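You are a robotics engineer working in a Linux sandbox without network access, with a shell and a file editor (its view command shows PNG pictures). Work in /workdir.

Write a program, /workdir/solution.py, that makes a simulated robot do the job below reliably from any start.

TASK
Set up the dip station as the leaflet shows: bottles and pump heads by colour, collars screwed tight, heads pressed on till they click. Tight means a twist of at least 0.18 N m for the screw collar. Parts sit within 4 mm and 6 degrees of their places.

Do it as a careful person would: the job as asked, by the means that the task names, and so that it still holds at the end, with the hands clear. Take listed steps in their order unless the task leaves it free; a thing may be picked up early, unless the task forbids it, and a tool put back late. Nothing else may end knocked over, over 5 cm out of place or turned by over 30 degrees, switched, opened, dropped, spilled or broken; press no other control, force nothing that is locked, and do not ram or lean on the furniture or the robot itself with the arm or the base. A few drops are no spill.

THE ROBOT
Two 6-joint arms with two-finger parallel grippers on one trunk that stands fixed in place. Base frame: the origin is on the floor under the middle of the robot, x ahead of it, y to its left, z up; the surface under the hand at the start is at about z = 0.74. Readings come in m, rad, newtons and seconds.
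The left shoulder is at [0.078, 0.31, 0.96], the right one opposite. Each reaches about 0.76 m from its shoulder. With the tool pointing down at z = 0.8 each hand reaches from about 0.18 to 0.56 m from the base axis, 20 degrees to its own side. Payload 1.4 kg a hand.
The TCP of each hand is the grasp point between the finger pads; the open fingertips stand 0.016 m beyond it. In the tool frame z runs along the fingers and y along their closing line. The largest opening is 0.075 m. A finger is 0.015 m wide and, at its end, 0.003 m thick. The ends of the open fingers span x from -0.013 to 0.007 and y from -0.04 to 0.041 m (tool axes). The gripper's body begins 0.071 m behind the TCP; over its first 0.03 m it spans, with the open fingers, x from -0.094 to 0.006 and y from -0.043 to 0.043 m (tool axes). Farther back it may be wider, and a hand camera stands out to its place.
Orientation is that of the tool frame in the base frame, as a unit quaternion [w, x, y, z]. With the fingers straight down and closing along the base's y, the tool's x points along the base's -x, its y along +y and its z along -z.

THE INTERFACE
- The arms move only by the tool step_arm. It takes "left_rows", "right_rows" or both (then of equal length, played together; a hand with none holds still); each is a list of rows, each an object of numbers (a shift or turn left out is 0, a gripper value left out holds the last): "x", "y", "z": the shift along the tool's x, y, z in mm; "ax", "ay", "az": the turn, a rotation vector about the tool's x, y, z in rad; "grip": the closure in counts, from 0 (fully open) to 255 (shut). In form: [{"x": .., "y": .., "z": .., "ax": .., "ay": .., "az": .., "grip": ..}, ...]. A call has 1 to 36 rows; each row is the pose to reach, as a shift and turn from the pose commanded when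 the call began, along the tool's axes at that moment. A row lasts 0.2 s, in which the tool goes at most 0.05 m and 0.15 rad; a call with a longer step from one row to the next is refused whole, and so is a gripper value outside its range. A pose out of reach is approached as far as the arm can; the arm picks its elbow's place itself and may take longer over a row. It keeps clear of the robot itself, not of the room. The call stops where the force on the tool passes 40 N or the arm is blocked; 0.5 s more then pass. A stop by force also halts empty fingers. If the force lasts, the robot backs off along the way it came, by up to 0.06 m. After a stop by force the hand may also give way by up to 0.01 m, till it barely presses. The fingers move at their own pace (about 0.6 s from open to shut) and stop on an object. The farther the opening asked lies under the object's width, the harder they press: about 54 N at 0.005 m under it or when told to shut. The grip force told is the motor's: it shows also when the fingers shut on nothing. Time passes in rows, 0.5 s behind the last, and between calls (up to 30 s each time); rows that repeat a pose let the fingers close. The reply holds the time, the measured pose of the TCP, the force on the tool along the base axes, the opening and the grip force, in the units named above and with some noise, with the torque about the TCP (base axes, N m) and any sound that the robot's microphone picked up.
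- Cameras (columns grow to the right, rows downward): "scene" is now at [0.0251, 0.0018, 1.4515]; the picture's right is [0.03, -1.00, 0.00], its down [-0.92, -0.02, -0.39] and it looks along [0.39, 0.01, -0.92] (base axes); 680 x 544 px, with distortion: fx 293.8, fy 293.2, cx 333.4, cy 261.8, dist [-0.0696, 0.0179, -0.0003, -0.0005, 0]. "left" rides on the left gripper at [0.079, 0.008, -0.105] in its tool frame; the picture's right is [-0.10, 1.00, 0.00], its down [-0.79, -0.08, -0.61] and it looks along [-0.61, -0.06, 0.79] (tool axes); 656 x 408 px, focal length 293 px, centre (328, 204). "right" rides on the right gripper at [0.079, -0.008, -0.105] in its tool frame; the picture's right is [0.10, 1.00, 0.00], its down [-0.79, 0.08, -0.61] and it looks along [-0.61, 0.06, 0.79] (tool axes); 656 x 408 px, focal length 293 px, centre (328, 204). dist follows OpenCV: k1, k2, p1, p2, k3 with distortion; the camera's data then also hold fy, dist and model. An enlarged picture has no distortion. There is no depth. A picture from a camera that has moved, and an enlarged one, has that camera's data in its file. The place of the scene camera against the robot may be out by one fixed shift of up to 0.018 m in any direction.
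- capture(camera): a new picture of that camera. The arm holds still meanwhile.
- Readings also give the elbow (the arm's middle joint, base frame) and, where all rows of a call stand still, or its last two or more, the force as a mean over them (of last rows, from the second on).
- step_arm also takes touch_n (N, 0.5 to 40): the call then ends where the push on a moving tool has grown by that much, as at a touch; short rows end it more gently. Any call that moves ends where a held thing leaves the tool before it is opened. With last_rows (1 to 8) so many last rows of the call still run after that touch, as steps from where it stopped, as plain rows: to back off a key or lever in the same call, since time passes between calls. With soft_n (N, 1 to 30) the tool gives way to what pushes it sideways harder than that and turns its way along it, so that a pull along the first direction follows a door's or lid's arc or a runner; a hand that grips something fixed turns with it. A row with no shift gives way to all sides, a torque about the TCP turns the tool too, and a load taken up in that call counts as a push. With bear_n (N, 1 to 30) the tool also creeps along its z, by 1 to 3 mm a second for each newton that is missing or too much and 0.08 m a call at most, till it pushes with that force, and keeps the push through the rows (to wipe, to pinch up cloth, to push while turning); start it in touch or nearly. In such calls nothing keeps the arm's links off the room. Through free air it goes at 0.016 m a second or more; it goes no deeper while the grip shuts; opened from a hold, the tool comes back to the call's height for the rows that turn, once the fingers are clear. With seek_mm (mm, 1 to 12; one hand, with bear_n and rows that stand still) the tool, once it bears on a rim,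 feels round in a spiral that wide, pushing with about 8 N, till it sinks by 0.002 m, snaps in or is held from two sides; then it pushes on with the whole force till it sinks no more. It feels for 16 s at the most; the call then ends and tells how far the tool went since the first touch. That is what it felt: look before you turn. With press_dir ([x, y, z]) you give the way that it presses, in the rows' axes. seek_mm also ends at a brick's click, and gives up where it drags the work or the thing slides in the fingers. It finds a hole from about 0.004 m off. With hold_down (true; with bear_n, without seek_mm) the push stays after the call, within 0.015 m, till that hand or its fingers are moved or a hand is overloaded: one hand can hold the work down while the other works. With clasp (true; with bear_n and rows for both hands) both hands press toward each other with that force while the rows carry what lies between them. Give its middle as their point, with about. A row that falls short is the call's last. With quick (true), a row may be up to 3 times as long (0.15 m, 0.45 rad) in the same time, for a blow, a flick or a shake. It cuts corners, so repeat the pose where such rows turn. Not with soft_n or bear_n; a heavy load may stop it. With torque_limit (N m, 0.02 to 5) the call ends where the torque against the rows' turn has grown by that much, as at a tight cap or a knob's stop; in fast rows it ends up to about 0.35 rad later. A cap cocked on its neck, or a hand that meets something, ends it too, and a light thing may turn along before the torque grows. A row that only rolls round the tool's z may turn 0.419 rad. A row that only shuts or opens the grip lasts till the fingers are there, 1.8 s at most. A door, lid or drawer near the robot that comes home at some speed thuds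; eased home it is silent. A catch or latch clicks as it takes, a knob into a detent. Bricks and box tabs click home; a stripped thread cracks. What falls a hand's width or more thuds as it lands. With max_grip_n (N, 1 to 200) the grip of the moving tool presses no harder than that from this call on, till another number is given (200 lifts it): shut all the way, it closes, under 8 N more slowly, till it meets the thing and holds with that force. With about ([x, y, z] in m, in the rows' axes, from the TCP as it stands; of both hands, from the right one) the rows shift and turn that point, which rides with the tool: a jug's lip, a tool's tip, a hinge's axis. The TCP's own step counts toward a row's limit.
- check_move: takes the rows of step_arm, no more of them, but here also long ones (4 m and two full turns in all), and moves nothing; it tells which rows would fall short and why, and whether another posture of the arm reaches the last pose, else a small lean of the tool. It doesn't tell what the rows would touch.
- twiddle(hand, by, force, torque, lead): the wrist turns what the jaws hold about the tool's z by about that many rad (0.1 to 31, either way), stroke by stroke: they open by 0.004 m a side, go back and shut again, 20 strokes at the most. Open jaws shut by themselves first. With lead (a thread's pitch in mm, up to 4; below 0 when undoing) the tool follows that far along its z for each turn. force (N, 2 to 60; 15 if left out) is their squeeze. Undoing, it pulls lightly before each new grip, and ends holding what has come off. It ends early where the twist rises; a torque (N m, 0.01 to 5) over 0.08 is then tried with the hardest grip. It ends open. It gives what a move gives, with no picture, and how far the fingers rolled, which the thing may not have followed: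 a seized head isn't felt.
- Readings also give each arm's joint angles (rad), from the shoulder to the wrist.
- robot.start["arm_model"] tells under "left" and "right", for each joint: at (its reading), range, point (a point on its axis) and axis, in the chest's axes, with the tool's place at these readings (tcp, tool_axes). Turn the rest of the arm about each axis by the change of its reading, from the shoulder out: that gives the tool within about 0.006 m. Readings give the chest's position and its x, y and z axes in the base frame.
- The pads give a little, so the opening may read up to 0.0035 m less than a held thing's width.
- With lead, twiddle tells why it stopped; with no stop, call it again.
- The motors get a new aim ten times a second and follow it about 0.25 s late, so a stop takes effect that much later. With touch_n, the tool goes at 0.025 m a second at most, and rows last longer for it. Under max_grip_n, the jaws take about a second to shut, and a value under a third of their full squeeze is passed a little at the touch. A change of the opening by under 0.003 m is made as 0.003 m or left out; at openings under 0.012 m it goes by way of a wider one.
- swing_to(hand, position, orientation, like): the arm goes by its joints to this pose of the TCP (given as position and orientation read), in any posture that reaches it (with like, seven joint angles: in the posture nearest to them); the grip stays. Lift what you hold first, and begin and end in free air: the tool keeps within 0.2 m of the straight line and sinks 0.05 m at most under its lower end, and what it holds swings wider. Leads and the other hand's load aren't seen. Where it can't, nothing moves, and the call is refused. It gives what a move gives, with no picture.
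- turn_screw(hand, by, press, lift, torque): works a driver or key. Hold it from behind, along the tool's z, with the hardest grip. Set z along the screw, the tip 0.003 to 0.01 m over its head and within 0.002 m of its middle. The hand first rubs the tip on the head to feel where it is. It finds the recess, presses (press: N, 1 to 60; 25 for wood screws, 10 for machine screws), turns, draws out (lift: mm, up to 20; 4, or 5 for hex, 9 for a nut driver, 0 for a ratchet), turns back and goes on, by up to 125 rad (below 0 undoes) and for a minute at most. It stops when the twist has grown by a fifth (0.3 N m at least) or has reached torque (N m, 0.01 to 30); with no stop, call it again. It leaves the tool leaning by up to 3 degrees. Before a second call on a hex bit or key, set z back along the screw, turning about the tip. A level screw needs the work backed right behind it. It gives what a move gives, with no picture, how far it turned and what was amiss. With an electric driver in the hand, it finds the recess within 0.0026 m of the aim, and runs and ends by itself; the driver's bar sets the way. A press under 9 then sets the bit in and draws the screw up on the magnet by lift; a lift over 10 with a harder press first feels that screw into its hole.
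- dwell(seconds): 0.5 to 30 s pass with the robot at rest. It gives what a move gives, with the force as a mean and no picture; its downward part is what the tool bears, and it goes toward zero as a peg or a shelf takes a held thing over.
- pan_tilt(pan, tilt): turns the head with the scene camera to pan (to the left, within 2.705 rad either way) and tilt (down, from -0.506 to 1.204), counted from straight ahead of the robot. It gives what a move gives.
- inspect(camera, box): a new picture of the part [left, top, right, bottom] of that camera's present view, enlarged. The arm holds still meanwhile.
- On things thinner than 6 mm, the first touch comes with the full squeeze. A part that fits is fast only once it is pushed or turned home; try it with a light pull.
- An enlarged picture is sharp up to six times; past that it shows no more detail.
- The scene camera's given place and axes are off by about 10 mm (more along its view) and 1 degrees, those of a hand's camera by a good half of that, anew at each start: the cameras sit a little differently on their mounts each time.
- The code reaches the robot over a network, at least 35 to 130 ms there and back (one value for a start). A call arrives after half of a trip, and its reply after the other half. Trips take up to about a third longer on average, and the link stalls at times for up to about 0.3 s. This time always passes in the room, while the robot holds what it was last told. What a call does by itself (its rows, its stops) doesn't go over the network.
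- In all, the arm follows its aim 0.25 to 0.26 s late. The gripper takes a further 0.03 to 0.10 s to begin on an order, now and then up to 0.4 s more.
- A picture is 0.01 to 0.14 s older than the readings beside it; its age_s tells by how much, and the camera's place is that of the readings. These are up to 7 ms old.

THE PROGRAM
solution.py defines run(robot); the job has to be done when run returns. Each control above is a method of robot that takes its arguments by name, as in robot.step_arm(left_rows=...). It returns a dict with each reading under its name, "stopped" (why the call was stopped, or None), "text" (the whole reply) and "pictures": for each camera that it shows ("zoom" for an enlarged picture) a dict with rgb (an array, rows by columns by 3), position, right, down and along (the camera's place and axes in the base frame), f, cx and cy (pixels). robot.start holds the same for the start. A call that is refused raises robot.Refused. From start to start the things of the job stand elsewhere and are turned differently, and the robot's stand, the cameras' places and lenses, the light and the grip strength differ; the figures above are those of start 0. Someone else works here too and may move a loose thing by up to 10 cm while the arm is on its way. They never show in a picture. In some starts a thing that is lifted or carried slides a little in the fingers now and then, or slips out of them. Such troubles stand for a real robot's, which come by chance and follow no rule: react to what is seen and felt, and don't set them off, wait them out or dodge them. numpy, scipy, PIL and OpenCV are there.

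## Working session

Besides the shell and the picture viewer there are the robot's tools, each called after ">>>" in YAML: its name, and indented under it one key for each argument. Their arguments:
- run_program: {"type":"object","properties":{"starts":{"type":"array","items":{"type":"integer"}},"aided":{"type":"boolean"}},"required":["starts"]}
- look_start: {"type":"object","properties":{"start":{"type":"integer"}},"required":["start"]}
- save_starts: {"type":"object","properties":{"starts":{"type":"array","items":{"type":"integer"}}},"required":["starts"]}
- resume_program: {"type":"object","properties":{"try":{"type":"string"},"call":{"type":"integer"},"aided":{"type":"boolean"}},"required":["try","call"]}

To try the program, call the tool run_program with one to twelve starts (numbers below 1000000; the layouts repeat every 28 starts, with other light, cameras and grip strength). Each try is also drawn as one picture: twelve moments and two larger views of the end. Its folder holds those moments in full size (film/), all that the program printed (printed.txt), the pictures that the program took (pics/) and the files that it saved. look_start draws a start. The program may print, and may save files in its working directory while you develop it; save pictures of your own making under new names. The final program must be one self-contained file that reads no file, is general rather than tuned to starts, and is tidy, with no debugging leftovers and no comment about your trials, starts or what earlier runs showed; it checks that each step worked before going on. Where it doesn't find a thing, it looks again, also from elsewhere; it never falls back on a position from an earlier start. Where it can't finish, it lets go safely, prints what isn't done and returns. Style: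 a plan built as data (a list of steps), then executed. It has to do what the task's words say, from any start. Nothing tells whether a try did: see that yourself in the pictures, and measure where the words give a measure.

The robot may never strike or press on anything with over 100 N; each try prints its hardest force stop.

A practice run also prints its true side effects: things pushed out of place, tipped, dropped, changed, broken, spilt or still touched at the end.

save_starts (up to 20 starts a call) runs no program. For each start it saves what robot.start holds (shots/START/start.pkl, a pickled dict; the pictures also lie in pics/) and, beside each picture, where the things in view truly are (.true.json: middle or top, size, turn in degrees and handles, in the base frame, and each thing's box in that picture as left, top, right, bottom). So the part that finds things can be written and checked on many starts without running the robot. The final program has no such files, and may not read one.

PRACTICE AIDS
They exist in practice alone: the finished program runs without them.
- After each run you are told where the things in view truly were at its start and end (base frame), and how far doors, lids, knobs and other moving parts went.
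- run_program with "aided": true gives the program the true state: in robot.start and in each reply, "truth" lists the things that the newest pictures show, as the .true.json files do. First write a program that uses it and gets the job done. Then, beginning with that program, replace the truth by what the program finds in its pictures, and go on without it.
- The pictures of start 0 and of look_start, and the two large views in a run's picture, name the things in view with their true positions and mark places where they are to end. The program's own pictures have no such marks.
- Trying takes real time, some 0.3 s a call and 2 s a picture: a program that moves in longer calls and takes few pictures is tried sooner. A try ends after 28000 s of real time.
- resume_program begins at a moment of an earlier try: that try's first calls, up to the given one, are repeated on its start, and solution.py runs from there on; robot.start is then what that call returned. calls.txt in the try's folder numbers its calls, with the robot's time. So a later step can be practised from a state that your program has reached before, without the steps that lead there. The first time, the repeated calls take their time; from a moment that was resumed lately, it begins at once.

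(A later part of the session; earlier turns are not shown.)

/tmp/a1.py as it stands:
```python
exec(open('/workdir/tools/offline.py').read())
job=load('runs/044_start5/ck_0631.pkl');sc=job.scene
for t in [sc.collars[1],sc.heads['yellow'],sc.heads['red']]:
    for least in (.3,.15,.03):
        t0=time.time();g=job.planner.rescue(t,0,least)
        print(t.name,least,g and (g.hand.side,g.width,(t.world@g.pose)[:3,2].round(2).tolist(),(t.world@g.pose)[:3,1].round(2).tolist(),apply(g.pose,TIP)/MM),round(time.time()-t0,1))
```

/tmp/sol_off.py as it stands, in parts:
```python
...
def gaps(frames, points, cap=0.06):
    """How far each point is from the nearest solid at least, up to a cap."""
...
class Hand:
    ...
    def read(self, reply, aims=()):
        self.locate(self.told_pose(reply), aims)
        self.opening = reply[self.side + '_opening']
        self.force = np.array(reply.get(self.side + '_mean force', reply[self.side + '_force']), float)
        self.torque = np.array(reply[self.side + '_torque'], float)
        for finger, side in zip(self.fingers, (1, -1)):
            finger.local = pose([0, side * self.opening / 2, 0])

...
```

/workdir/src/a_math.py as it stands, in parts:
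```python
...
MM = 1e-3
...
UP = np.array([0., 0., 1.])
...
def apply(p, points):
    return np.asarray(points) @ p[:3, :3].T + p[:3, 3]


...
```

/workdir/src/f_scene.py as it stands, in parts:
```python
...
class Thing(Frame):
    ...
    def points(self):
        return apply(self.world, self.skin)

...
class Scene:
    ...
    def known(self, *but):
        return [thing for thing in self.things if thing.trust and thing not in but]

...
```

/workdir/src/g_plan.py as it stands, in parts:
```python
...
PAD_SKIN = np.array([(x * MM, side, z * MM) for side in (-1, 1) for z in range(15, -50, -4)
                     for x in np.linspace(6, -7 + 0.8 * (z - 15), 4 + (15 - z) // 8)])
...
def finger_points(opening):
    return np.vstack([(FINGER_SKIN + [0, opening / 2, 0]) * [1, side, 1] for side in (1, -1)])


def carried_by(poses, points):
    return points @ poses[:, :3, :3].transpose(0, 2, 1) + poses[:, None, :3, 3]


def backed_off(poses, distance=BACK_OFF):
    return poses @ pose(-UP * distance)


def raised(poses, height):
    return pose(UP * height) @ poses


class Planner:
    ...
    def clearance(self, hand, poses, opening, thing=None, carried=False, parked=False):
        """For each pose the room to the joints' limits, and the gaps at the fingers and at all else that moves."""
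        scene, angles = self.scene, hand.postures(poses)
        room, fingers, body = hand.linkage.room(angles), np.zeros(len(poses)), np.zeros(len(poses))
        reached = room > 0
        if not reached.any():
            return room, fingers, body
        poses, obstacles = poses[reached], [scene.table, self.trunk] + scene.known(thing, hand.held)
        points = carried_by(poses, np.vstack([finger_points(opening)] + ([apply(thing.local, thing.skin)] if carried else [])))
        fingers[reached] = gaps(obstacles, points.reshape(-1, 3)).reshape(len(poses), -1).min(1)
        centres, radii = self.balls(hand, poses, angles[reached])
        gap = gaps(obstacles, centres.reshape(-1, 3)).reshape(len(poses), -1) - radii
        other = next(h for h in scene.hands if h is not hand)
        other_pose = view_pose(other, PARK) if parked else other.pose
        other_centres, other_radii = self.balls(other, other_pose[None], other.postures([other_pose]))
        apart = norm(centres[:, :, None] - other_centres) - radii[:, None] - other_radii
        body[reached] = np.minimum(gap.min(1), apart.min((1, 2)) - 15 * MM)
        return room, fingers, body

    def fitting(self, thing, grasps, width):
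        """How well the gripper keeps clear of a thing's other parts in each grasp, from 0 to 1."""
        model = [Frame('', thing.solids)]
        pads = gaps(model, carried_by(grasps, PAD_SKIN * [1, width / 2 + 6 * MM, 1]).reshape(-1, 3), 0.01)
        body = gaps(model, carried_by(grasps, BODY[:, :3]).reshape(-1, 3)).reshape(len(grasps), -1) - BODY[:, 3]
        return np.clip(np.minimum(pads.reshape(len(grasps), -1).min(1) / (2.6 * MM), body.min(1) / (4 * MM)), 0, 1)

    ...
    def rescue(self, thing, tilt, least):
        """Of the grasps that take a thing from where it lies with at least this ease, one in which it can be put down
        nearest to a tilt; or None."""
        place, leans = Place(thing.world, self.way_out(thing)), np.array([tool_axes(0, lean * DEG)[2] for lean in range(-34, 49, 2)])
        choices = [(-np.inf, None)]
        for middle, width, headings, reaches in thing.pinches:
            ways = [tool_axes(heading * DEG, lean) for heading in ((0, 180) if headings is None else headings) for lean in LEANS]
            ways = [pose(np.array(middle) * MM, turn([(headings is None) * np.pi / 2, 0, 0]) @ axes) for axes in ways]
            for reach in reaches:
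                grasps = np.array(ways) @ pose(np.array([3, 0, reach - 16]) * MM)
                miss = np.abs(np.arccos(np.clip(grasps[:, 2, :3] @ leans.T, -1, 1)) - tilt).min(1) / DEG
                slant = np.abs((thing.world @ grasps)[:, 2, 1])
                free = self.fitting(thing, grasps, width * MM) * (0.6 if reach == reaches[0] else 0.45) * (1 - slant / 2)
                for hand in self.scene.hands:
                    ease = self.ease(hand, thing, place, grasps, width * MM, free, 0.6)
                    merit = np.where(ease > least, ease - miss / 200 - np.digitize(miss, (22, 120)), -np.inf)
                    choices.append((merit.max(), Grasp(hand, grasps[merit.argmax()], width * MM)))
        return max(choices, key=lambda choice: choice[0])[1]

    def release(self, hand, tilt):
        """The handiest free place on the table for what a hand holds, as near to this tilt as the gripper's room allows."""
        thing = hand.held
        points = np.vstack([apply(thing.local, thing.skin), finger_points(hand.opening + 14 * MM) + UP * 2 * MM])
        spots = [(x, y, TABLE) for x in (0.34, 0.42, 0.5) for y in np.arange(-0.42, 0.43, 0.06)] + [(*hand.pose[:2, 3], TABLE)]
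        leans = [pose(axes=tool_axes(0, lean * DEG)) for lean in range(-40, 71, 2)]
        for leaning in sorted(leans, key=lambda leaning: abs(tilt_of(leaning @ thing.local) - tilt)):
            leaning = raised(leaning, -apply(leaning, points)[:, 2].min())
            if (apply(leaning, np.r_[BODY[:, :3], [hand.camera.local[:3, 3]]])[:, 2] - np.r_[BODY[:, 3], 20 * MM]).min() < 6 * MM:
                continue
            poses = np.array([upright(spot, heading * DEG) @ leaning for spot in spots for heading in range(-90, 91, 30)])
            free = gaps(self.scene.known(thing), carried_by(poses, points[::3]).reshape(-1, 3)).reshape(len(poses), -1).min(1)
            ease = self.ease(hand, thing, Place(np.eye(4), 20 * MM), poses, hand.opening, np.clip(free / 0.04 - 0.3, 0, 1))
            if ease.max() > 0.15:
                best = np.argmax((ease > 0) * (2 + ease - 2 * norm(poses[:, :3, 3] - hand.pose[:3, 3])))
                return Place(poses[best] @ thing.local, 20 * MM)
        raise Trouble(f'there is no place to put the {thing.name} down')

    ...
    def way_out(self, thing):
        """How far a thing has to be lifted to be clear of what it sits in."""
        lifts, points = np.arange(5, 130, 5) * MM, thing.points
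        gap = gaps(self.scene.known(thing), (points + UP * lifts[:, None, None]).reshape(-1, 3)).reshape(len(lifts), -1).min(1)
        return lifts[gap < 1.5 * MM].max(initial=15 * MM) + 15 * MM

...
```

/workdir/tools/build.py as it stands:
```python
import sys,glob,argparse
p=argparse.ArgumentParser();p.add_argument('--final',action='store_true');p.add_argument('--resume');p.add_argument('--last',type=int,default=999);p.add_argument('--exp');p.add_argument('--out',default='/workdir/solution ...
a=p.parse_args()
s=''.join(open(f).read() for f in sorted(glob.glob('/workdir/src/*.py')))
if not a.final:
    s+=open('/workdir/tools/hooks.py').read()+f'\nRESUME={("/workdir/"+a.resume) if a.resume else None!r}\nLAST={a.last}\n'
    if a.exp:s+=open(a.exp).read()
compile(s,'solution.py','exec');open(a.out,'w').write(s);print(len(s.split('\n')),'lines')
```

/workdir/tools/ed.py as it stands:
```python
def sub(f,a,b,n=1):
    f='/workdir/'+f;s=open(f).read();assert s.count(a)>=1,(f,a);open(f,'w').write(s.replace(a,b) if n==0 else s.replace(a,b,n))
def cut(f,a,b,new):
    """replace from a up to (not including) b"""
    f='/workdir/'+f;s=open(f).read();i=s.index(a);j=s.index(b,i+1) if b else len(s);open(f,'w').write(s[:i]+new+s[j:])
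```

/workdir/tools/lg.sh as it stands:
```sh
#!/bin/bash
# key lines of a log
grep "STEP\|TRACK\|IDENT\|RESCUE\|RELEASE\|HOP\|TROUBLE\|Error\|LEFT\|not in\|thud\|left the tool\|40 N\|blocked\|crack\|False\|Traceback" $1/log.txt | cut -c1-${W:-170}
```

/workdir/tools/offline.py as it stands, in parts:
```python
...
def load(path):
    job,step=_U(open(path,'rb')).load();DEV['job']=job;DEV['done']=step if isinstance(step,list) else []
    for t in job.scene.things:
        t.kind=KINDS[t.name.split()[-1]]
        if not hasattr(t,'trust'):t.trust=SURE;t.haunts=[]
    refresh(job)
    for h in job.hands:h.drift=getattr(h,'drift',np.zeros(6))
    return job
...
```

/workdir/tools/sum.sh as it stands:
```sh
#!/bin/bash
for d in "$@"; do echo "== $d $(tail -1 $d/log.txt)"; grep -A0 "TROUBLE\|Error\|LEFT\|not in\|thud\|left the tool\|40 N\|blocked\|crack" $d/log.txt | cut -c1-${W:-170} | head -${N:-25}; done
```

```bash
cd /workdir && cat > /tmp/e1.py <<'EOF'
exec(open('/workdir/tools/ed.py').read())
sub('src/g_plan.py','''                free = self.fitting(thing, grasps, width * MM) * (0.6 if reach == reaches[0] else 0.45) * (1 - slant / 2)
''','''                spare = least_gaps(self.scene.known(thing), thing.world @ grasps, finger_points((width + 14) * MM), 4 * MM) / (4 * MM)
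                free = self.fitting(thing, grasps, width * MM) * (0.6 if reach == reaches[0] else 0.45) * (1 - slant / 2) * spare
''')
sub('src/g_plan.py','''def backed_off(''','''def least_gaps(frames, poses, points, cap=0.06):
    """For each pose, how near the points that it carries come to the frames."""
    return gaps(frames, carried_by(poses, points).reshape(-1, 3), cap).reshape(len(poses), -1).min(1)


def backed_off(''')
sub('src/g_plan.py','''        points = carried_by(poses, np.vstack([finger_points(opening)] + ([apply(thing.local, thing.skin)] if carried else [])))
        fingers[reached] = gaps(obstacles, points.reshape(-1, 3)).reshape(len(poses), -1).min(1)
''','''        points = np.vstack([finger_points(opening)] + ([apply(thing.local, thing.skin)] if carried else []))
        fingers[reached] = least_gaps(obstacles, poses, points)
''')
sub('src/g_plan.py','''        pads = gaps(model, carried_by(grasps, PAD_SKIN * [1, width / 2 + 6 * MM, 1]).reshape(-1, 3), 0.01)
''','''        pads = least_gaps(model, grasps, PAD_SKIN * [1, width / 2 + 6 * MM, 1], 0.01)
''')
sub('src/g_plan.py','''np.minimum(pads.reshape(len(grasps), -1).min(1) / (2.6 * MM), body''','''np.minimum(pads / (2.6 * MM), body''')
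sub('src/g_plan.py','''            free = gaps(self.scene.known(thing), carried_by(poses, points[::3]).reshape(-1, 3)).reshape(len(poses), -1).min(1)
''','''            free = least_gaps(self.scene.known(thing), poses, points[::3])
''')
sub('src/g_plan.py','''        lifts, points = np.arange(5, 130, 5) * MM, thing.points
        gap = gaps(self.scene.known(thing), (points + UP * lifts[:, None, None]).reshape(-1, 3)).reshape(len(lifts), -1).min(1)
''','''        lifts = np.arange(5, 130, 5) * MM
        gap = least_gaps(self.scene.known(thing), np.array([raised(thing.world, lift) for lift in lifts]), thing.skin)
''')
EOF
python /tmp/e1.py; python /tmp/a1.py; python tools/build.py --resume runs/044_start5/ck_0631.pkl
```

```text
collar 0.3 None 0.9
collar 0.15 None 0.9
collar 0.03 None 0.9
yellow head 0.3 ('left', 0.028, [0.4, -0.64, -0.66], [0.47, 0.76, -0.44], array([ 0.,  0., 15.])) 1.8
yellow head 0.15 ('left', 0.028, [0.4, -0.64, -0.66], [0.47, 0.76, -0.44], array([ 0.,  0., 15.])) 1.7
yellow head 0.03 ('left', 0.028, [0.4, -0.64, -0.66], [0.47, 0.76, -0.44], array([ 0.,  0., 15.])) 1.7
red head 0.3 None 1.6
red head 0.15 ('right', 0.028, [0.44, 0.06, -0.89], [-0.04, 1.0, 0.05], array([ 1. , -3.6,  7.6])) 1.7
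red head 0.03 ('right', 0.028, [0.44, 0.06, -0.89], [-0.04, 1.0, 0.05], array([ 1. , -3.6,  7.6])) 1.5
2207 lines
```

>>> resume_program:
  try: "044_start5"
  call: 631
  aided: true

```text
start 5: the program ran to its end; ended at 1988 s after 602 calls; force stops 0; side effects: none; picture: runs/045_start5/film.png
truly, at the start (base frame, m): drip pan middle [0.381, 0.24, 0.752], turned -94.0 degrees; red dip bottle middle [0.556, 0.313, 0.801], turned -92.0 degrees; pump middle [0.628, -0.24, 0.826], turned -90.0 degrees; yellow dip bottle middle [0.538, 0.24, 0.801], turned -106.0 degrees; pump middle [0.628, -0.3, 0.826], turned -90.0 degrees; green dip bottle middle [0.471, 0.397, 0.801], turned -76.0 degrees; pump middle [0.628, -0.36, 0.826], turned -90.0 degrees; screw collar middle [0.508, -0.179, 0.749], turned -108.0 degrees; red pump head middle [0.356, -0.151, 0.752], turned 165.0 degrees; screw collar middle [0.562, -0.272, 0.749], turned -104.0 degrees; yellow pump head middle [0.345, -0.252, 0.752], turned -156.0 degrees; screw collar middle [0.561, -0.377, 0.749], turned -77.0 degrees; green pump head middle [0.442, -0.04, 0.752], turned -141.0 degrees
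truly, at the end (base frame, m): drip pan middle [0.541, -0.001, 0.758], turned -90.0 degrees; red dip bottle middle [0.608, 0.084, 0.807], turned -90.0 degrees; pump middle [0.608, 0.084, 0.834], turned -52.0 degrees; yellow dip bottle middle [0.608, 0.0, 0.807], turned -89.0 degrees; pump middle [0.608, 0.0, 0.834], turned -47.0 degrees; green dip bottle middle [0.608, -0.085, 0.807], turned -90.0 degrees; pump middle [0.608, -0.085, 0.834], turned -73.0 degrees; screw collar middle [0.608, -0.085, 0.865], turned -124.0 degrees; red pump head middle [0.592, 0.084, 0.912], turned -90.0 degrees; screw collar middle [0.608, 0.084, 0.865], turned 79.0 degrees; yellow pump head middle [0.591, -0.001, 0.911], turned -88.0 degrees; screw collar middle [0.608, 0.0, 0.865], turned 72.0 degrees; green pump head middle [0.592, -0.085, 0.912], turned -91.0 degrees; leaflet middle [0.745, 0.317, 0.873], turned -84.0 degrees
screw a collar onto the middle bottle: the fingers met something at the yellow head
left: 0
```

```bash
cd /workdir; tools/lg.sh runs/045_start5 | head -150
```

```text
[631 0s] STEP 11 screw a collar onto the middle bottle
[631 0s] RESCUE yellow head left w 28 tool z [0.4, -0.64, -0.66] slant -0.44 [ 0.  0. 15.]
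[638 1082s] TROUBLE the fingers met something at the yellow head
[643 1088s] STEP 12 screw a collar onto the right bottle
[643 1088s] HOP collar right lean 40 True [605.9 -98.2 862.2] tilt 0>0
[773 1288s] STEP 11 screw a collar onto the middle bottle
[773 1288s] RESCUE yellow head right w 28 tool z [0.36, 0.19, -0.91] slant -0.35 [ 1.5  2.7 17.6]
[787 1311s]   confirm yellow head False 0.27 26 w0.22 m0.83  moved [0. 0. 0. 0. 0. 0.] err [-1.6 -1.2 -3.3] yaw 18.4 tilt 42
[790 1315s] RELEASE yellow head [ 434.4 -181.5  740.2] tilt 1 lean 40
[794 1324s]   confirm yellow head False 0.32 62 w0.20 m0.69  moved [0. 0. 0. 0. 0. 0.] err [-1.9 -0.9 -4.1] yaw -4.5 tilt 10
[801 1333s] HOP collar left lean 40 False [ 440. -120.  740.] tilt 0>0
[824 1366s] HOP collar left lean 50 True [608.3 -12.9 862.2] tilt 0>0
[1019 1641s] STEP 13 press the head onto the middle pump
[1019 1641s] TRACK red head [541.4  47.4 765. ]
[1025 1651s] IDENTIFIED red head 15 of 121 0.76 236 c0.64 False tilt 84 [-80.2  52.6  23. ] err [-0.4  0.3  0.8] yaw 71.1 tilt 84
[1025 1651s] HOP yellow head right lean 0 False [ 440. -180.  740.] tilt 0>0
[1045 1701s] HOP yellow head left lean 50 True [608.9 -13.1 908.3] tilt 0>0
[1088 1758s] STEP 14 press the head onto the left pump
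[1088 1758s] TRACK red head [541.5  46.9 765. ]
[1094 1768s] IDENTIFIED red head 15 of 121 0.76 234 c0.64 False tilt 84 [-79.8  52.5  22.7] err [0.  0.2 0.5] yaw 70.7 tilt 84
[1094 1768s] RESCUE red head left w 28 tool z [0.59, 0.06, -0.8] slant 0.04 [ 0.9 -3.3  7. ]
[1110 1806s] RELEASE red head [424.4  57.5 750.4] tilt 68 lean 52
[1117 1818s] TRACK red head [439.7  55.8 765. ]
[1125 1828s] IDENTIFIED red head 11 of 62 0.81 250 c0.59 True tilt 85 [-182.4   68.6   12.9] err [-1.9  0.9  0.5] yaw 80.3 tilt 84
[1125 1828s] RESCUE red head right w 28 tool z [-0.06, 0.37, -0.93] slant 0.29 [0. 0. 9.]
[1139 1856s] RELEASE red head [423.2 126.  743.9] tilt 21 lean 48
[1151 1877s] TRACK red head [420.6 130.2 765. ]
[1159 1888s] IDENTIFIED red head 12 of 62 0.95 277 c0.72 True tilt 0 [-190.7  135.7    0. ] err [-1.5  0.6 -0.5] yaw 0.2 tilt 0
[1159 1888s] HOP red head left lean 50 True [609.8  72.4 908.3] tilt 0>0
[1198 1941s] STEP 15 press the head onto the right pump
[1198 1941s] HOP green head right lean 40 True [606.1 -97.3 908.3] tilt 0>0
[1231 1984s] STEP 16 take the hands clear
[1233 1988s] LEFT []
```

```bash
cd /workdir && for d in runs/041_start{0,2,3,5,8}; do echo == $d; awk '/STEP 3 /{f=1} /STEP 4 /{f=0} f' $d/log.txt | grep "line up\|lowered\|not in\|SEATED\|HOP\|seek\|felt" | cut -c1-150; done
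```

```text
== runs/041_start0
[32 54s] HOP pan right lean 30 True [551.3   2.9 745.9] tilt 0>0
[48 78s]   line up [ 0.9  3.9 14.3 -0.2  0.2  0.6]
[52 83s]   line up [ 0.6  0.8  1.  -0.2 -0.1 -0.1]
[53 86s]   lowered [ 0.2  2.5  5.3  0.3  0.1 -0. ] [-5.3 -0.6 -0.5]
[54 88s]   lowered [-1.1  2.2  2.9  0.4  0.3 -0. ] [-3.2 -2.9 -0.8]
[56 106s]   lowered [-0.1 -3.  -0.7  3.5  0.2  0.2] [-2.2 -1.1  2.6]
[58 106s]   not in [ 0.5 -5.8 -0.4  0.6 -0.1  0.1]
[61 110s]   line up [-0.8 -5.7 -1.3 -0.3  0.6 -0.1]
[65 116s]   line up [ 0.4  1.7 -0.2 -0.5 -0.1  0.2]
[69 121s]   line up [ 1.6 -0.3 -0.6 -0.1 -0.1 -0.1]
[73 126s]   line up [-0.2  0.3 -0.3 -0.2  0.5  0.2]
[74 130s]   lowered [ 0.7  1.3  4.9  0.3  0.1 -0. ] [-1.9 -1.   0.2]
[75 131s]   lowered [0.2 1.6 4.4 0.4 0.2 0. ] [-3.1 -2.1 -0.5]
[77 150s]   lowered [-2.4  0.4  0.4  1.4  0.5 -0. ] [ 2.1 -1.1  6.5]
[84 157s] SEATED pan [-0.7  0.7 -0.  -0.2  0.9 -0.3]
== runs/041_start2
[32 52s] HOP pan left lean 30 True [556.2  -2.4 745.9] tilt 0>0
[47 72s]   line up [ 3.4  6.1 12.2  0.5  0.5  0.3]
[51 78s]   line up [-0.1 -2.9  0.8 -0.1  0.  -0.4]
[55 82s]   line up [0.7 0.8 1.3 0.2 0.  0.1]
[56 86s]   lowered [-0.  -3.   6.5 -1.   0.2 -0.2] [-2.2  0.5 -2.5]
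[57 88s]   lowered [-0.5 -4.9  3.4 -1.6  0.2 -0.3] [-2.8  0.8  1.5]
[59 88s]   not in [ 0.4 -3.7  3.6 -1.8  0.4 -0. ]
[62 92s]   line up [-1.4 -2.9  1.7 -1.5  0.9 -0. ]
[68 100s]   line up [-0.9 -2.  -0.3 -0.2  0.1 -0.1]
[72 105s]   line up [ 0.4  0.1 -1.2 -0.2  0.3  0.3]
[73 109s]   lowered [ 0.3 -3.8  5.8 -1.4  0.1 -0.2] [2.2 0.9 0.7]
[74 111s]   lowered [ 0.3 -5.   4.4 -1.6  0.3 -0.3] [1.1 0.7 2.3]
[76 111s]   not in [ 0.5 -4.1  3.9 -1.8  0.6 -0. ]
[79 114s]   line up [-0.3 -2.9  3.2 -1.5  0.6 -0. ]
[82 118s]   line up [-2.5 -4.   0.6 -0.2  0.5  0.2]
[86 123s]   line up [-0.3 -1.2  0.2 -0.5  0.1  0.2]
[87 126s]   lowered [ 0.2 -2.9  6.8 -0.7  0.  -0.1] [-1.6  1.7 -0.6]
[88 128s]   lowered [ 0.3 -3.5  5.  -0.9  0.  -0.1] [ 2.6 -0.9  2.2]
[90 146s]   lowered [-0.3  3.1 -0.9 -1.6 -0.2 -0.1] [ 3.2 -1.2  6. ]
[97 153s] SEATED pan [-0.4  1.2 -0.   0.  -0.7  0.1]
== runs/041_start3
[32 53s] HOP pan left lean 30 True [541.1 -19.4 745.9] tilt 0>0
[47 76s]   line up [ 1.8  8.6 14.1  0.9 -0.3  0.4]
[51 81s]   line up [-2.1 -3.8 -1.2 -0.1  1.1 -0.3]
[55 87s]   line up [ 1.9  0.  -1.9  0.1  0.3 -0.1]
[58 91s]   line up [ 0.  -0.8 -1.3 -0.2  0.3 -0.3]
[59 95s]   lowered [ 0.7 -0.9  7.1 -0.4 -0.  -0.3] [-4.1  1.4 -1.1]
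[60 96s]   lowered [ 2.3 -1.2  8.6 -0.5 -0.5 -0.1] [-3.3  2.  -0.8]
[62 115s]   lowered [-2.3 -4.3  3.7 -1.6 -0.3  0.4] [ 3.7 -1.4  3.8]
[64 115s]   not in [-0.4 -4.6  4.6 -2.3 -0.3  0.4]
[67 118s]   line up [-0.1 -5.2  0.1 -2.3 -0.3  0.5]
[70 122s]   line up [ 0.6 -3.5  2.2 -0.5 -0.1 -0.2]
[73 126s]   line up [ 1.3  0.3  0.2  0.1 -0.1  0.1]
[74 130s]   lowered [ 2.   0.1  7.5 -0.1 -0.4  0.1] [-0.2  0.  -1.4]
[75 131s]   lowered [ 3.7 -0.8  9.9 -0.3 -0.7  0.1] [-4.6  2.3 -2. ]
[77 150s]   lowered [ 1.  -0.9  5.7  1.1 -5.6  0.1] [ 2.6 -0.6  4.9]
[79 150s]   not in [ 3.7 -0.2  6.2 -0.1 -5.1  0.5]
[82 154s]   line up [ 3.5 -1.7  1.6 -0.1 -5.   0.3]
[89 164s]   line up [ 4.  -4.9  3.5 -0.3 -0.8 -0.3]
[96 175s]   line up [ 0.1 -0.5 -1.5  0.4  0.  -0.2]
[97 178s]   lowered [ 0.4 -2.6  7.7 -0.3 -0.1 -0.3] [-2.3  1.8 -0.6]
[98 180s]   lowered [ 0.5 -2.5  7.5 -0.4 -0.2 -0.3] [-3.2  1.7 -0.3]
[100 193s]   lowered [-2.7 -0.6  0.6 -2.7  0.5 -0.1] [ 2.7 -1.4  3.7]
[107 199s] SEATED pan [-0.7 -0.1  0.4 -0.1 -0.8 -0. ]
== runs/041_start5
[32 53s] HOP pan left lean 30 True [537.8 -11.4 745.9] tilt 0>0
[47 74s]   line up [ 3.6 -0.6 13.6  0.9 -0.2  0. ]
[51 79s]   line up [-1.1  2.5 -2.1 -0.5 -0.2 -0.4]
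[55 85s]   line up [-2.3 -1.2 -1.8  0.1  0.1 -0.1]
[61 94s]   line up [-1.3 -1.  -0.4  0.1  0.4 -0.2]
[67 105s]   lowered [-0.9 -2.3 11.4 -0.9  0.2 -0. ] [-4.5  1.8 -1.8]
[68 107s]   lowered [-1.2 -0.2 -2.  -0.5  0.1 -0.3] [-3.   2.1  3.9]
[75 114s] SEATED pan [-0.7  0.6  0.1  0.   0.8  0.1]
== runs/041_start8
[32 53s] HOP pan left lean 30 True [542.8 -22.2 745.9] tilt 0>0
[46 73s]   line up [ 0.8  3.2 16.3  0.3 -0.1 -0.2]
[53 84s]   line up [ 1.1 -4.8 -0.1 -0.7 -0.7 -0.2]
[57 89s]   line up [ 1.2  1.1  0.2 -0.  -0.1 -0. ]
[64 100s]   line up [-1.7 -0.6 -2.9  0.   0.1 -0. ]
[66 106s]   lowered [-1.  -0.   2.4 -0.   0.1 -0.2] [-0.2 -0.2  0.5]
[67 107s]   lowered [-0.2 -0.3  2.  -0.1  0.  -0.1] [-1.3 -0.1  2.1]
[74 113s] SEATED pan [ 0.6  0.7 -0.3 -0.2 -0.9  0. ]
```

```bash
cd /workdir && cp -r src /tmp/src_045 && python tools/build.py
```

```text
2207 lines
```

>>> run_program:
  starts: [8,9,1,4,6,7,10,11,12,13]
  aided: true

```text
start 8: the program ran to its end; ended at 1338 s after 846 calls; force stops 0; side effects: none; picture: runs/046_start8/film.png
truly, at the start (base frame, m): drip pan middle [0.412, 0.22, 0.752], turned -83.0 degrees; red dip bottle middle [0.686, 0.201, 0.801], turned -87.0 degrees; pump middle [0.628, -0.24, 0.826], turned -90.0 degrees; yellow dip bottle middle [0.535, 0.243, 0.801], turned -69.0 degrees; pump middle [0.628, -0.3, 0.826], turned -90.0 degrees; green dip bottle middle [0.584, 0.395, 0.801], turned -70.0 degrees; pump middle [0.628, -0.36, 0.826], turned -90.0 degrees; screw collar middle [0.516, -0.211, 0.749], turned -64.0 degrees; red pump head middle [0.367, -0.214, 0.752], turned -147.0 degrees; screw collar middle [0.538, -0.275, 0.749], turned -88.0 degrees; yellow pump head middle [0.467, -0.4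, 0.752], turned 169.0 degrees; screw collar middle [0.555, -0.394, 0.749], turned -90.0 degrees; green pump head middle [0.445, -0.068, 0.752], turned -151.0 degrees
truly, at the end (base frame, m): drip pan middle [0.54, 0.0, 0.758], turned -90.0 degrees; red dip bottle middle [0.608, 0.085, 0.807], turned -90.0 degrees; pump middle [0.607, 0.085, 0.834], turned -62.0 degrees; yellow dip bottle middle [0.608, -0.001, 0.807], turned -90.0 degrees; pump middle [0.607, -0.001, 0.834], turned -60.0 degrees; green dip bottle middle [0.608, -0.085, 0.807], turned -91.0 degrees; pump middle [0.608, -0.085, 0.834], turned -72.0 degrees; screw collar middle [0.608, 0.085, 0.865], turned -38.0 degrees; red pump head middle [0.591, 0.085, 0.912], turned -90.0 degrees; screw collar middle [0.608, -0.085, 0.865], turned -100.0 degrees; yellow pump head middle [0.591, 0.0, 0.912], turned -91.0 degrees; screw collar middle [0.608, -0.001, 0.865], turned -61.0 degrees; green pump head middle [0.591, -0.085, 0.912], turned -90.0 degrees; leaflet middle [0.843, 0.333, 0.873], turned -92.0 degrees
left: 0

start 9: the program ran to its end; ended at 1766 s after 1121 calls; force stops 0; side effects: none; picture: runs/046_start9/film.png
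truly, at the start (base frame, m): drip pan middle [0.354, 0.173, 0.752], turned -53.0 degrees; red dip bottle middle [0.654, 0.244, 0.801], turned -97.0 degrees; pump middle [0.628, -0.24, 0.826], turned -90.0 degrees; yellow dip bottle middle [0.555, 0.226, 0.801], turned -95.0 degrees; pump middle [0.628, -0.3, 0.826], turned -90.0 degrees; green dip bottle middle [0.478, 0.392, 0.801], turned -93.0 degrees; pump middle [0.628, -0.36, 0.826], turned -90.0 degrees; screw collar middle [0.55, -0.21, 0.749], turned -69.0 degrees; red pump head middle [0.379, -0.275, 0.752], turned 165.0 degrees; screw collar middle [0.487, -0.268, 0.749], turned -110.0 degrees; yellow pump head middle [0.385, -0.371, 0.752], turned 166.0 degrees; screw collar middle [0.529, -0.39, 0.749], turned -117.0 degrees; green pump head middle [0.368, -0.087, 0.752], turned -158.0 degrees
truly, at the end (base frame, m): drip pan middle [0.539, 0.0, 0.758], turned -90.0 degrees; red dip bottle middle [0.608, 0.085, 0.807], turned -90.0 degrees; pump middle [0.608, 0.085, 0.834], turned -67.0 degrees; yellow dip bottle middle [0.608, 0.0, 0.807], turned -90.0 degrees; pump middle [0.608, 0.0, 0.834], turned -41.0 degrees; green dip bottle middle [0.608, -0.085, 0.807], turned 90.0 degrees; pump middle [0.608, -0.086, 0.834], turned -75.0 degrees; screw collar middle [0.608, 0.0, 0.865], turned -58.0 degrees; red pump head middle [0.592, 0.085, 0.912], turned -90.0 degrees; screw collar middle [0.608, 0.085, 0.865], turned -67.0 degrees; yellow pump head middle [0.591, 0.0, 0.912], turned -90.0 degrees; screw collar middle [0.608, -0.085, 0.865], turned -105.0 degrees; green pump head middle [0.591, -0.086, 0.912], turned -90.0 degrees; leaflet middle [0.808, 0.234, 0.873], turned -87.0 degrees
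put the right bottle into its pocket: the green bottle slipped out of the fingers
press the head onto the right pump: the green head slipped out of the fingers
left: 0

start 1: the program ran to its end; ended at 1443 s after 905 calls; force stops 0; side effects: none; picture: runs/046_start1/film.png
truly, at the start (base frame, m): drip pan middle [0.398, 0.123, 0.752], turned -114.0 degrees; red dip bottle middle [0.609, 0.307, 0.801], turned -68.0 degrees; pump middle [0.628, -0.24, 0.826], turned -90.0 degrees; yellow dip bottle middle [0.527, 0.228, 0.801], turned -75.0 degrees; pump middle [0.628, -0.3, 0.826], turned -90.0 degrees; green dip bottle middle [0.437, 0.414, 0.801], turned -55.0 degrees; pump middle [0.628, -0.36, 0.826], turned -90.0 degrees; screw collar middle [0.574, -0.196, 0.749], turned -110.0 degrees; red pump head middle [0.306, -0.145, 0.752], turned 164.0 degrees; screw collar middle [0.511, -0.21, 0.749], turned -99.0 degrees; yellow pump head middle [0.468, -0.339, 0.752], turned 160.0 degrees; screw collar middle [0.571, -0.333, 0.749], turned -67.0 degrees; green pump head middle [0.352, -0.053, 0.752], turned -156.0 degrees
truly, at the end (base frame, m): drip pan middle [0.54, 0.0, 0.758], turned -90.0 degrees; red dip bottle middle [0.608, 0.085, 0.807], turned -90.0 degrees; pump middle [0.608, 0.085, 0.834], turned -66.0 degrees; yellow dip bottle middle [0.608, 0.0, 0.807], turned -90.0 degrees; pump middle [0.608, -0.001, 0.834], turned -39.0 degrees; green dip bottle middle [0.608, -0.085, 0.807], turned -90.0 degrees; pump middle [0.608, -0.085, 0.834], turned -49.0 degrees; screw collar middle [0.608, 0.085, 0.865], turned -86.0 degrees; red pump head middle [0.591, 0.085, 0.912], turned -90.0 degrees; screw collar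 middle [0.608, 0.0, 0.865], turned -105.0 degrees; yellow pump head middle [0.592, -0.001, 0.912], turned -90.0 degrees; screw collar middle [0.608, -0.085, 0.865], turned -56.0 degrees; green pump head middle [0.591, -0.085, 0.912], turned -90.0 degrees; leaflet middle [0.785, 0.307, 0.873], turned -82.0 degrees
left: 0

start 4: the program ran to its end; ended at 1364 s after 895 calls; force stops 0; side effects: none; picture: runs/046_start4/film.png
truly, at the start (base frame, m): drip pan middle [0.376, 0.125, 0.752], turned -66.0 degrees; red dip bottle middle [0.541, 0.3, 0.801], turned -94.0 degrees; pump middle [0.628, -0.24, 0.826], turned -90.0 degrees; yellow dip bottle middle [0.547, 0.222, 0.801], turned -87.0 degrees; pump middle [0.628, -0.3, 0.826], turned -90.0 degrees; green dip bottle middle [0.457, 0.387, 0.801], turned -104.0 degrees; pump middle [0.628, -0.36, 0.826], turned -90.0 degrees; screw collar middle [0.388, -0.084, 0.749], turned -88.0 degrees; red pump head middle [0.357, -0.262, 0.752], turned 178.0 degrees; screw collar middle [0.526, -0.174, 0.749], turned -91.0 degrees; yellow pump head middle [0.413, -0.395, 0.752], turned -175.0 degrees; screw collar middle [0.527, -0.358, 0.749], turned -92.0 degrees; green pump head middle [0.438, -0.21, 0.752], turned -180.0 degrees
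truly, at the end (base frame, m): drip pan middle [0.539, 0.0, 0.758], turned -90.0 degrees; red dip bottle middle [0.608, 0.085, 0.807], turned -91.0 degrees; pump middle [0.608, 0.085, 0.834], turned -38.0 degrees; yellow dip bottle middle [0.608, 0.0, 0.807], turned -90.0 degrees; pump middle [0.608, 0.0, 0.834], turned -53.0 degrees; green dip bottle middle [0.607, -0.086, 0.807], turned -90.0 degrees; pump middle [0.607, -0.086, 0.834], turned -69.0 degrees; screw collar middle [0.608, 0.085, 0.865], turned -86.0 degrees; red pump head middle [0.591, 0.085, 0.912], turned -89.0 degrees; screw collar middle [0.607, -0.086, 0.865], turned -105.0 degrees; yellow pump head middle [0.592, 0.001, 0.912], turned -91.0 degrees; screw collar middle [0.608, 0.0, 0.865], turned -21.0 degrees; green pump head middle [0.591, -0.086, 0.912], turned -91.0 degrees; leaflet middle [0.741, 0.261, 0.873], turned -83.0 degrees
screw a collar onto the middle bottle: the collar isn't where it was
left: 0

start 6: the program ran to its end; ended at 1353 s after 821 calls; force stops 0; side effects: none; picture: runs/046_start6/film.png
truly, at the start (base frame, m): drip pan middle [0.361, 0.167, 0.752], turned -102.0 degrees; red dip bottle middle [0.657, 0.293, 0.801], turned -74.0 degrees; pump middle [0.628, -0.24, 0.826], turned -90.0 degrees; pump middle [0.628, -0.3, 0.826], turned -90.0 degrees; green dip bottle middle [0.57, 0.38, 0.801], turned -52.0 degrees; pump middle [0.628, -0.36, 0.826], turned -90.0 degrees; screw collar middle [0.403, -0.075, 0.749], turned -93.0 degrees; red pump head middle [0.315, -0.223, 0.752], turned -169.0 degrees; screw collar middle [0.518, -0.213, 0.749], turned -83.0 degrees; yellow pump head middle [0.444, -0.371, 0.752], turned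 -151.0 degrees; screw collar middle [0.518, -0.298, 0.749], turned -87.0 degrees; green pump head middle [0.409, -0.169, 0.752], turned 177.0 degrees
truly, at the end (base frame, m): drip pan middle [0.54, 0.0, 0.758], turned -90.0 degrees; red dip bottle middle [0.608, 0.085, 0.807], turned -90.0 degrees; pump middle [0.608, 0.085, 0.834], turned -42.0 degrees; yellow dip bottle middle [0.608, 0.0, 0.807], turned -90.0 degrees; pump middle [0.607, -0.001, 0.834], turned -66.0 degrees; green dip bottle middle [0.608, -0.085, 0.807], turned -90.0 degrees; pump middle [0.607, -0.085, 0.834], turned -34.0 degrees; screw collar middle [0.608, 0.085, 0.865], turned -83.0 degrees; red pump head middle [0.592, 0.085, 0.913], turned -91.0 degrees; screw collar middle [0.608, -0.085, 0.865], turned -113.0 degrees; yellow pump head middle [0.591, -0.001, 0.912], turned -90.0 degrees; screw collar middle [0.608, 0.0, 0.865], turned -75.0 degrees; green pump head middle [0.591, -0.085, 0.913], turned -89.0 degrees; leaflet middle [0.814, 0.266, 0.873], turned -90.0 degrees
left: 0

start 7: the program ran to its end; ended at 1294 s after 840 calls; force stops 0; side effects: none; picture: runs/046_start7/film.png
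truly, at the start (base frame, m): drip pan middle [0.411, 0.24, 0.752], turned -121.0 degrees; red dip bottle middle [0.648, 0.204, 0.801], turned -76.0 degrees; pump middle [0.628, -0.24, 0.826], turned -90.0 degrees; yellow dip bottle middle [0.563, 0.222, 0.801], turned -74.0 degrees; pump middle [0.628, -0.3, 0.826], turned -90.0 degrees; green dip bottle middle [0.435, 0.396, 0.801], turned -70.0 degrees; pump middle [0.628, -0.36, 0.826], turned -90.0 degrees; screw collar middle [0.518, -0.212, 0.749], turned -106.0 degrees; red pump head middle [0.4, -0.289, 0.752], turned -173.0 degrees; screw collar middle [0.516, -0.279, 0.749], turned -96.0 degrees; yellow pump head middle [0.443, -0.401, 0.752], turned 163.0 degrees; screw collar middle [0.548, -0.391, 0.749], turned -96.0 degrees; green pump head middle [0.405, -0.052, 0.752], turned -126.0 degrees
truly, at the end (base frame, m): drip pan middle [0.539, 0.0, 0.758], turned -90.0 degrees; red dip bottle middle [0.608, 0.085, 0.807], turned -91.0 degrees; pump middle [0.608, 0.085, 0.834], turned -101.0 degrees; yellow dip bottle middle [0.608, 0.0, 0.807], turned -90.0 degrees; pump middle [0.608, -0.001, 0.834], turned -60.0 degrees; green dip bottle middle [0.608, -0.086, 0.807], turned -180.0 degrees; pump middle [0.608, -0.085, 0.834], turned -52.0 degrees; screw collar middle [0.608, -0.086, 0.865], turned -113.0 degrees; red pump head middle [0.591, 0.085, 0.912], turned -90.0 degrees; screw collar middle [0.608, 0.0, 0.865], turned -89.0 degrees; yellow pump head middle [0.591, 0.0, 0.912], turned -91.0 degrees; screw collar middle [0.608, 0.085, 0.865], turned -67.0 degrees; green pump head middle [0.591, -0.085, 0.912], turned -90.0 degrees
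left: 0

start 10: the program ran to its end; ended at 1474 s after 932 calls; force stops 0; side effects: none; picture: runs/046_start10/film.png
truly, at the start (base frame, m): drip pan middle [0.373, 0.218, 0.752], turned -81.0 degrees; red dip bottle middle [0.559, 0.298, 0.801], turned -63.0 degrees; pump middle [0.628, -0.24, 0.826], turned -90.0 degrees; yellow dip bottle middle [0.558, 0.22, 0.801], turned -109.0 degrees; pump middle [0.628, -0.3, 0.826], turned -90.0 degrees; green dip bottle middle [0.562, 0.388, 0.801], turned -51.0 degrees; pump middle [0.628, -0.36, 0.826], turned -90.0 degrees; screw collar middle [0.561, -0.197, 0.749], turned -98.0 degrees; red pump head middle [0.354, -0.232, 0.752], turned 154.0 degrees; screw collar middle [0.495, -0.24, 0.749], turned -83.0 degrees; yellow pump head middle [0.433, -0.397, 0.752], turned -158.0 degrees; screw collar middle [0.565, -0.381, 0.749], turned -83.0 degrees; green pump head middle [0.37, -0.076, 0.752], turned 161.0 degrees
truly, at the end (base frame, m): drip pan middle [0.539, 0.0, 0.758], turned -90.0 degrees; red dip bottle middle [0.608, 0.085, 0.807], turned -90.0 degrees; pump middle [0.609, 0.085, 0.834], turned -72.0 degrees; yellow dip bottle middle [0.608, 0.0, 0.807], turned -90.0 degrees; pump middle [0.608, -0.001, 0.834], turned -62.0 degrees; green dip bottle middle [0.608, -0.085, 0.807], turned -90.0 degrees; pump middle [0.607, -0.085, 0.834], turned -65.0 degrees; screw collar middle [0.608, -0.085, 0.865], turned -114.0 degrees; red pump head middle [0.592, 0.085, 0.913], turned -90.0 degrees; screw collar middle [0.608, 0.0, 0.865], turned -76.0 degrees; yellow pump head middle [0.591, -0.001, 0.912], turned -90.0 degrees; screw collar middle [0.608, 0.085, 0.865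], turned -29.0 degrees; green pump head middle [0.591, -0.085, 0.912], turned -90.0 degrees; leaflet middle [0.818, 0.313, 0.873], turned -76.0 degrees
left: 0

start 11: the program ran to its end; ended at 1456 s after 924 calls; force stops 0; side effects: none; picture: runs/046_start11/film.png
truly, at the start (base frame, m): drip pan middle [0.38, 0.155, 0.752], turned -111.0 degrees; red dip bottle middle [0.549, 0.307, 0.801], turned -85.0 degrees; pump middle [0.628, -0.24, 0.826], turned -90.0 degrees; yellow dip bottle middle [0.52, 0.197, 0.801], turned -68.0 degrees; pump middle [0.628, -0.3, 0.826], turned -90.0 degrees; green dip bottle middle [0.528, 0.406, 0.801], turned -94.0 degrees; pump middle [0.628, -0.36, 0.826], turned -90.0 degrees; screw collar middle [0.564, -0.197, 0.749], turned -89.0 degrees; red pump head middle [0.329, -0.153, 0.752], turned -157.0 degrees; screw collar middle [0.522, -0.27, 0.749], turned -61.0 degrees; yellow pump head middle [0.423, -0.325, 0.752], turned -150.0 degrees; screw collar middle [0.564, -0.337, 0.749], turned -123.0 degrees; green pump head middle [0.393, -0.118, 0.752], turned 163.0 degrees
truly, at the end (base frame, m): drip pan middle [0.539, 0.0, 0.758], turned -90.0 degrees; red dip bottle middle [0.608, 0.085, 0.807], turned -90.0 degrees; pump middle [0.608, 0.084, 0.834], turned -59.0 degrees; yellow dip bottle middle [0.608, 0.0, 0.807], turned -90.0 degrees; pump middle [0.608, 0.0, 0.834], turned -63.0 degrees; green dip bottle middle [0.608, -0.085, 0.807], turned -90.0 degrees; pump middle [0.607, -0.085, 0.834], turned -69.0 degrees; screw collar middle [0.608, 0.085, 0.865], turned -66.0 degrees; red pump head middle [0.592, 0.084, 0.912], turned -89.0 degrees; screw collar middle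 [0.608, 0.0, 0.865], turned -47.0 degrees; yellow pump head middle [0.591, 0.0, 0.912], turned -91.0 degrees; screw collar middle [0.608, -0.085, 0.865], turned -124.0 degrees; green pump head middle [0.591, -0.085, 0.912], turned -90.0 degrees; leaflet middle [0.792, 0.294, 0.873], turned -75.0 degrees
screw a collar onto the left bottle: the collar isn't where it was
screw a collar onto the right bottle: the collar slipped out of the fingers
left: 0

start 12: the program ran to its end; ended at 1545 s after 990 calls; force stops 0; side effects: none; picture: runs/046_start12/film.png
truly, at the start (base frame, m): drip pan middle [0.344, 0.112, 0.752], turned -91.0 degrees; red dip bottle middle [0.638, 0.336, 0.801], turned -51.0 degrees; pump middle [0.628, -0.24, 0.826], turned -90.0 degrees; yellow dip bottle middle [0.561, 0.243, 0.801], turned -113.0 degrees; pump middle [0.628, -0.3, 0.826], turned -90.0 degrees; green dip bottle middle [0.464, 0.388, 0.801], turned -109.0 degrees; pump middle [0.628, -0.36, 0.826], turned -90.0 degrees; screw collar middle [0.568, -0.208, 0.749], turned -113.0 degrees; red pump head middle [0.363, -0.163, 0.752], turned -177.0 degrees; screw collar middle [0.492, -0.256, 0.749], turned -78.0 degrees; yellow pump head middle [0.331, -0.291, 0.752], turned 166.0 degrees; screw collar middle [0.495, -0.33, 0.749], turned -87.0 degrees; green pump head middle [0.427, -0.072, 0.752], turned 169.0 degrees
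truly, at the end (base frame, m): drip pan middle [0.539, 0.0, 0.758], turned -90.0 degrees; red dip bottle middle [0.609, 0.085, 0.807], turned -90.0 degrees; pump middle [0.608, 0.085, 0.834], turned -38.0 degrees; yellow dip bottle middle [0.607, -0.001, 0.807], turned -90.0 degrees; pump middle [0.607, 0.0, 0.834], turned -65.0 degrees; green dip bottle middle [0.608, -0.085, 0.807], turned -90.0 degrees; pump middle [0.608, -0.085, 0.834], turned -47.0 degrees; screw collar middle [0.608, -0.085, 0.865], turned -110.0 degrees; red pump head middle [0.592, 0.085, 0.913], turned -90.0 degrees; screw collar middle [0.607, -0.001, 0.865], turned -54.0 degrees; yellow pump head middle [0.591, 0.0, 0.912], turned -90.0 degrees; screw collar middle [0.609, 0.085, 0.865], turned -52.0 degrees; green pump head middle [0.592, -0.085, 0.912], turned -90.0 degrees
put the drip pan into its recess: the pan slipped out of the fingers
put the right bottle into its pocket: the green bottle slipped out of the fingers
left: 0

start 13: the program ran to its end; ended at 1653 s after 992 calls; force stops 0; side effects: none; picture: runs/046_start13/film.png
truly, at the start (base frame, m): drip pan middle [0.356, 0.122, 0.752], turned -89.0 degrees; red dip bottle middle [0.56, 0.301, 0.801], turned -75.0 degrees; pump middle [0.628, -0.24, 0.826], turned -90.0 degrees; yellow dip bottle middle [0.526, 0.2, 0.801], turned -102.0 degrees; pump middle [0.628, -0.3, 0.826], turned -90.0 degrees; green dip bottle middle [0.53, 0.391, 0.801], turned -41.0 degrees; pump middle [0.628, -0.36, 0.826], turned -90.0 degrees; screw collar middle [0.505, -0.184, 0.749], turned -93.0 degrees; red pump head middle [0.353, -0.21, 0.752], turned 154.0 degrees; screw collar middle [0.561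, -0.274, 0.749], turned -81.0 degrees; yellow pump head middle [0.518, -0.444, 0.752], turned -149.0 degrees; screw collar middle [0.512, -0.351, 0.749], turned -72.0 degrees; green pump head middle [0.437, -0.119, 0.752], turned -178.0 degrees
truly, at the end (base frame, m): drip pan middle [0.54, 0.0, 0.758], turned -90.0 degrees; red dip bottle middle [0.608, 0.085, 0.807], turned -90.0 degrees; pump middle [0.608, 0.085, 0.834], turned -57.0 degrees; yellow dip bottle middle [0.608, 0.0, 0.807], turned 89.0 degrees; pump middle [0.608, 0.0, 0.834], turned -64.0 degrees; green dip bottle middle [0.608, -0.086, 0.807], turned -90.0 degrees; pump middle [0.608, -0.086, 0.834], turned -59.0 degrees; screw collar middle [0.608, 0.0, 0.865], turned -113.0 degrees; red pump head middle [0.592, 0.085, 0.913], turned -90.0 degrees; screw collar middle [0.608, 0.085, 0.865], turned -23.0 degrees; yellow pump head middle [0.592, 0.0, 0.912], turned -91.0 degrees; screw collar middle [0.608, -0.086, 0.865], turned -71.0 degrees; green pump head middle [0.592, -0.086, 0.912], turned -90.0 degrees; leaflet middle [0.776, 0.281, 0.873], turned -93.0 degrees
put the drip pan into its recess: the pan isn't where it was
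put the middle bottle into its pocket: the yellow bottle slipped out of the fingers
left: 0
```

```bash
cd /workdir && ls runs/046_start7/film | head -20 && ls start0 start0/pics && python - <<'EOF'
import json,glob
f=glob.glob('/workdir/shots/*/pics/*scene*.true.json')[0]
d=json.load(open(f));d=d if isinstance(d,list) else d.get('things',d)
print(f,[t for t in d if 'bottle' in t['name']][:1])
EOF
tools/sum.sh runs/046_start* | cut -c1-150
```

```text
00_0s.png
01_48s.png
02_100s.png
03_148s.png
04_212s.png
05_294s.png
06_454s.png
07_628s.png
08_774s.png
09_904s.png
10_1116s.png
11_1294s.png
start0:
pics

start0/pics:
000_left.json
000_left.png
000_right.json
000_right.png
000_scene.json
000_scene.png
/workdir/shots/3/pics/000_scene.true.json [{'name': 'red dip bottle', 'centre': [0.645, 0.315, 0.801], 'size': [0.048, 0.048, 0.122], 'yaw': -88.0, 'tilt': 0, 'foot_top_z': [0.74, 0.862], 'box': [186, 153, 219, 197]}]
== runs/046_start1 [905 1442s] END
[65 98s]   not in [ 6.  -3.7  9.  -0.6 -0.9  0. ]
--
[87 126s]   not in [-0.4 -4.2  4.5 -2.3  0.7 -0.1]
--
[905 1442s] LEFT []
== runs/046_start10 [932 1474s] END
[932 1474s] LEFT []
== runs/046_start11 [924 1456s] END
[98 147s]   not in [ 4.5  2.1  1.1 -0.  -0.5  0.1]
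--
[290 465s] TROUBLE the collar isn't where it was
--
[442 703s]    robot: right stopped in row 5 (right hand): the held thing left the tool; the commanded pose is now the measured one 
[442 703s] TROUBLE the collar slipped out of the fingers
--
[924 1456s] LEFT []
== runs/046_start12 [990 1545s] END
[42 66s]    robot: left stopped in row 5 (left hand): the held thing left the tool; the commanded pose is now the measured one 
[42 66s] TROUBLE the pan slipped out of the fingers
--
[172 298s]    robot: left stopped in row 5 (left hand): the held thing left the tool; the commanded pose is now the measured one 
[172 298s] TROUBLE the green bottle slipped out of the fingers
--
[990 1545s] LEFT []
== runs/046_start13 [992 1653s] END
[34 60s] TROUBLE the pan isn't where it was
--
[73 150s]   not in [ 5.9  3.1  9.1  0.3 -1.2 -0.1]
--
[96 181s]   not in [-0.1  3.7  4.   2.3  0.9 -0.1]
--
[138 244s]    robot: left stopped in row 10 (left hand): the held thing left the tool; the commanded pose is now the measured one 
[138 244s] TROUBLE the yellow bottle slipped out of the fingers
--
[992 1653s] LEFT []
== runs/046_start4 [895 1364s] END
[72 119s]   not in [0.7 6.1 4.7 2.2 1.  0.1]
--
[454 699s] TROUBLE the collar isn't where it was
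--
[895 1364s] LEFT []
== runs/046_start6 [821 1353s] END
[821 1353s] LEFT []
== runs/046_start7 [840 1294s] END
[840 1294s] LEFT []
== runs/046_start8 [846 1338s] END
[846 1338s] LEFT []
== runs/046_start9 [1121 1766s] END
[154 224s]    robot: left stopped in row 17 (left hand): the held thing left the tool; the commanded pose is now the measured one 
[154 224s] TROUBLE the green bottle slipped out of the fingers
--
[225 363s]   not in [ 4.9  0.7  2.   0.1 -0.9 -0.4]
--
[992 1547s]    robot: right stopped in row 1 (right hand): the held thing left the tool; the commanded pose is now the measured one 
[992 1547s] TROUBLE the green head slipped out of the fingers
--
[1121 1766s] LEFT []
```

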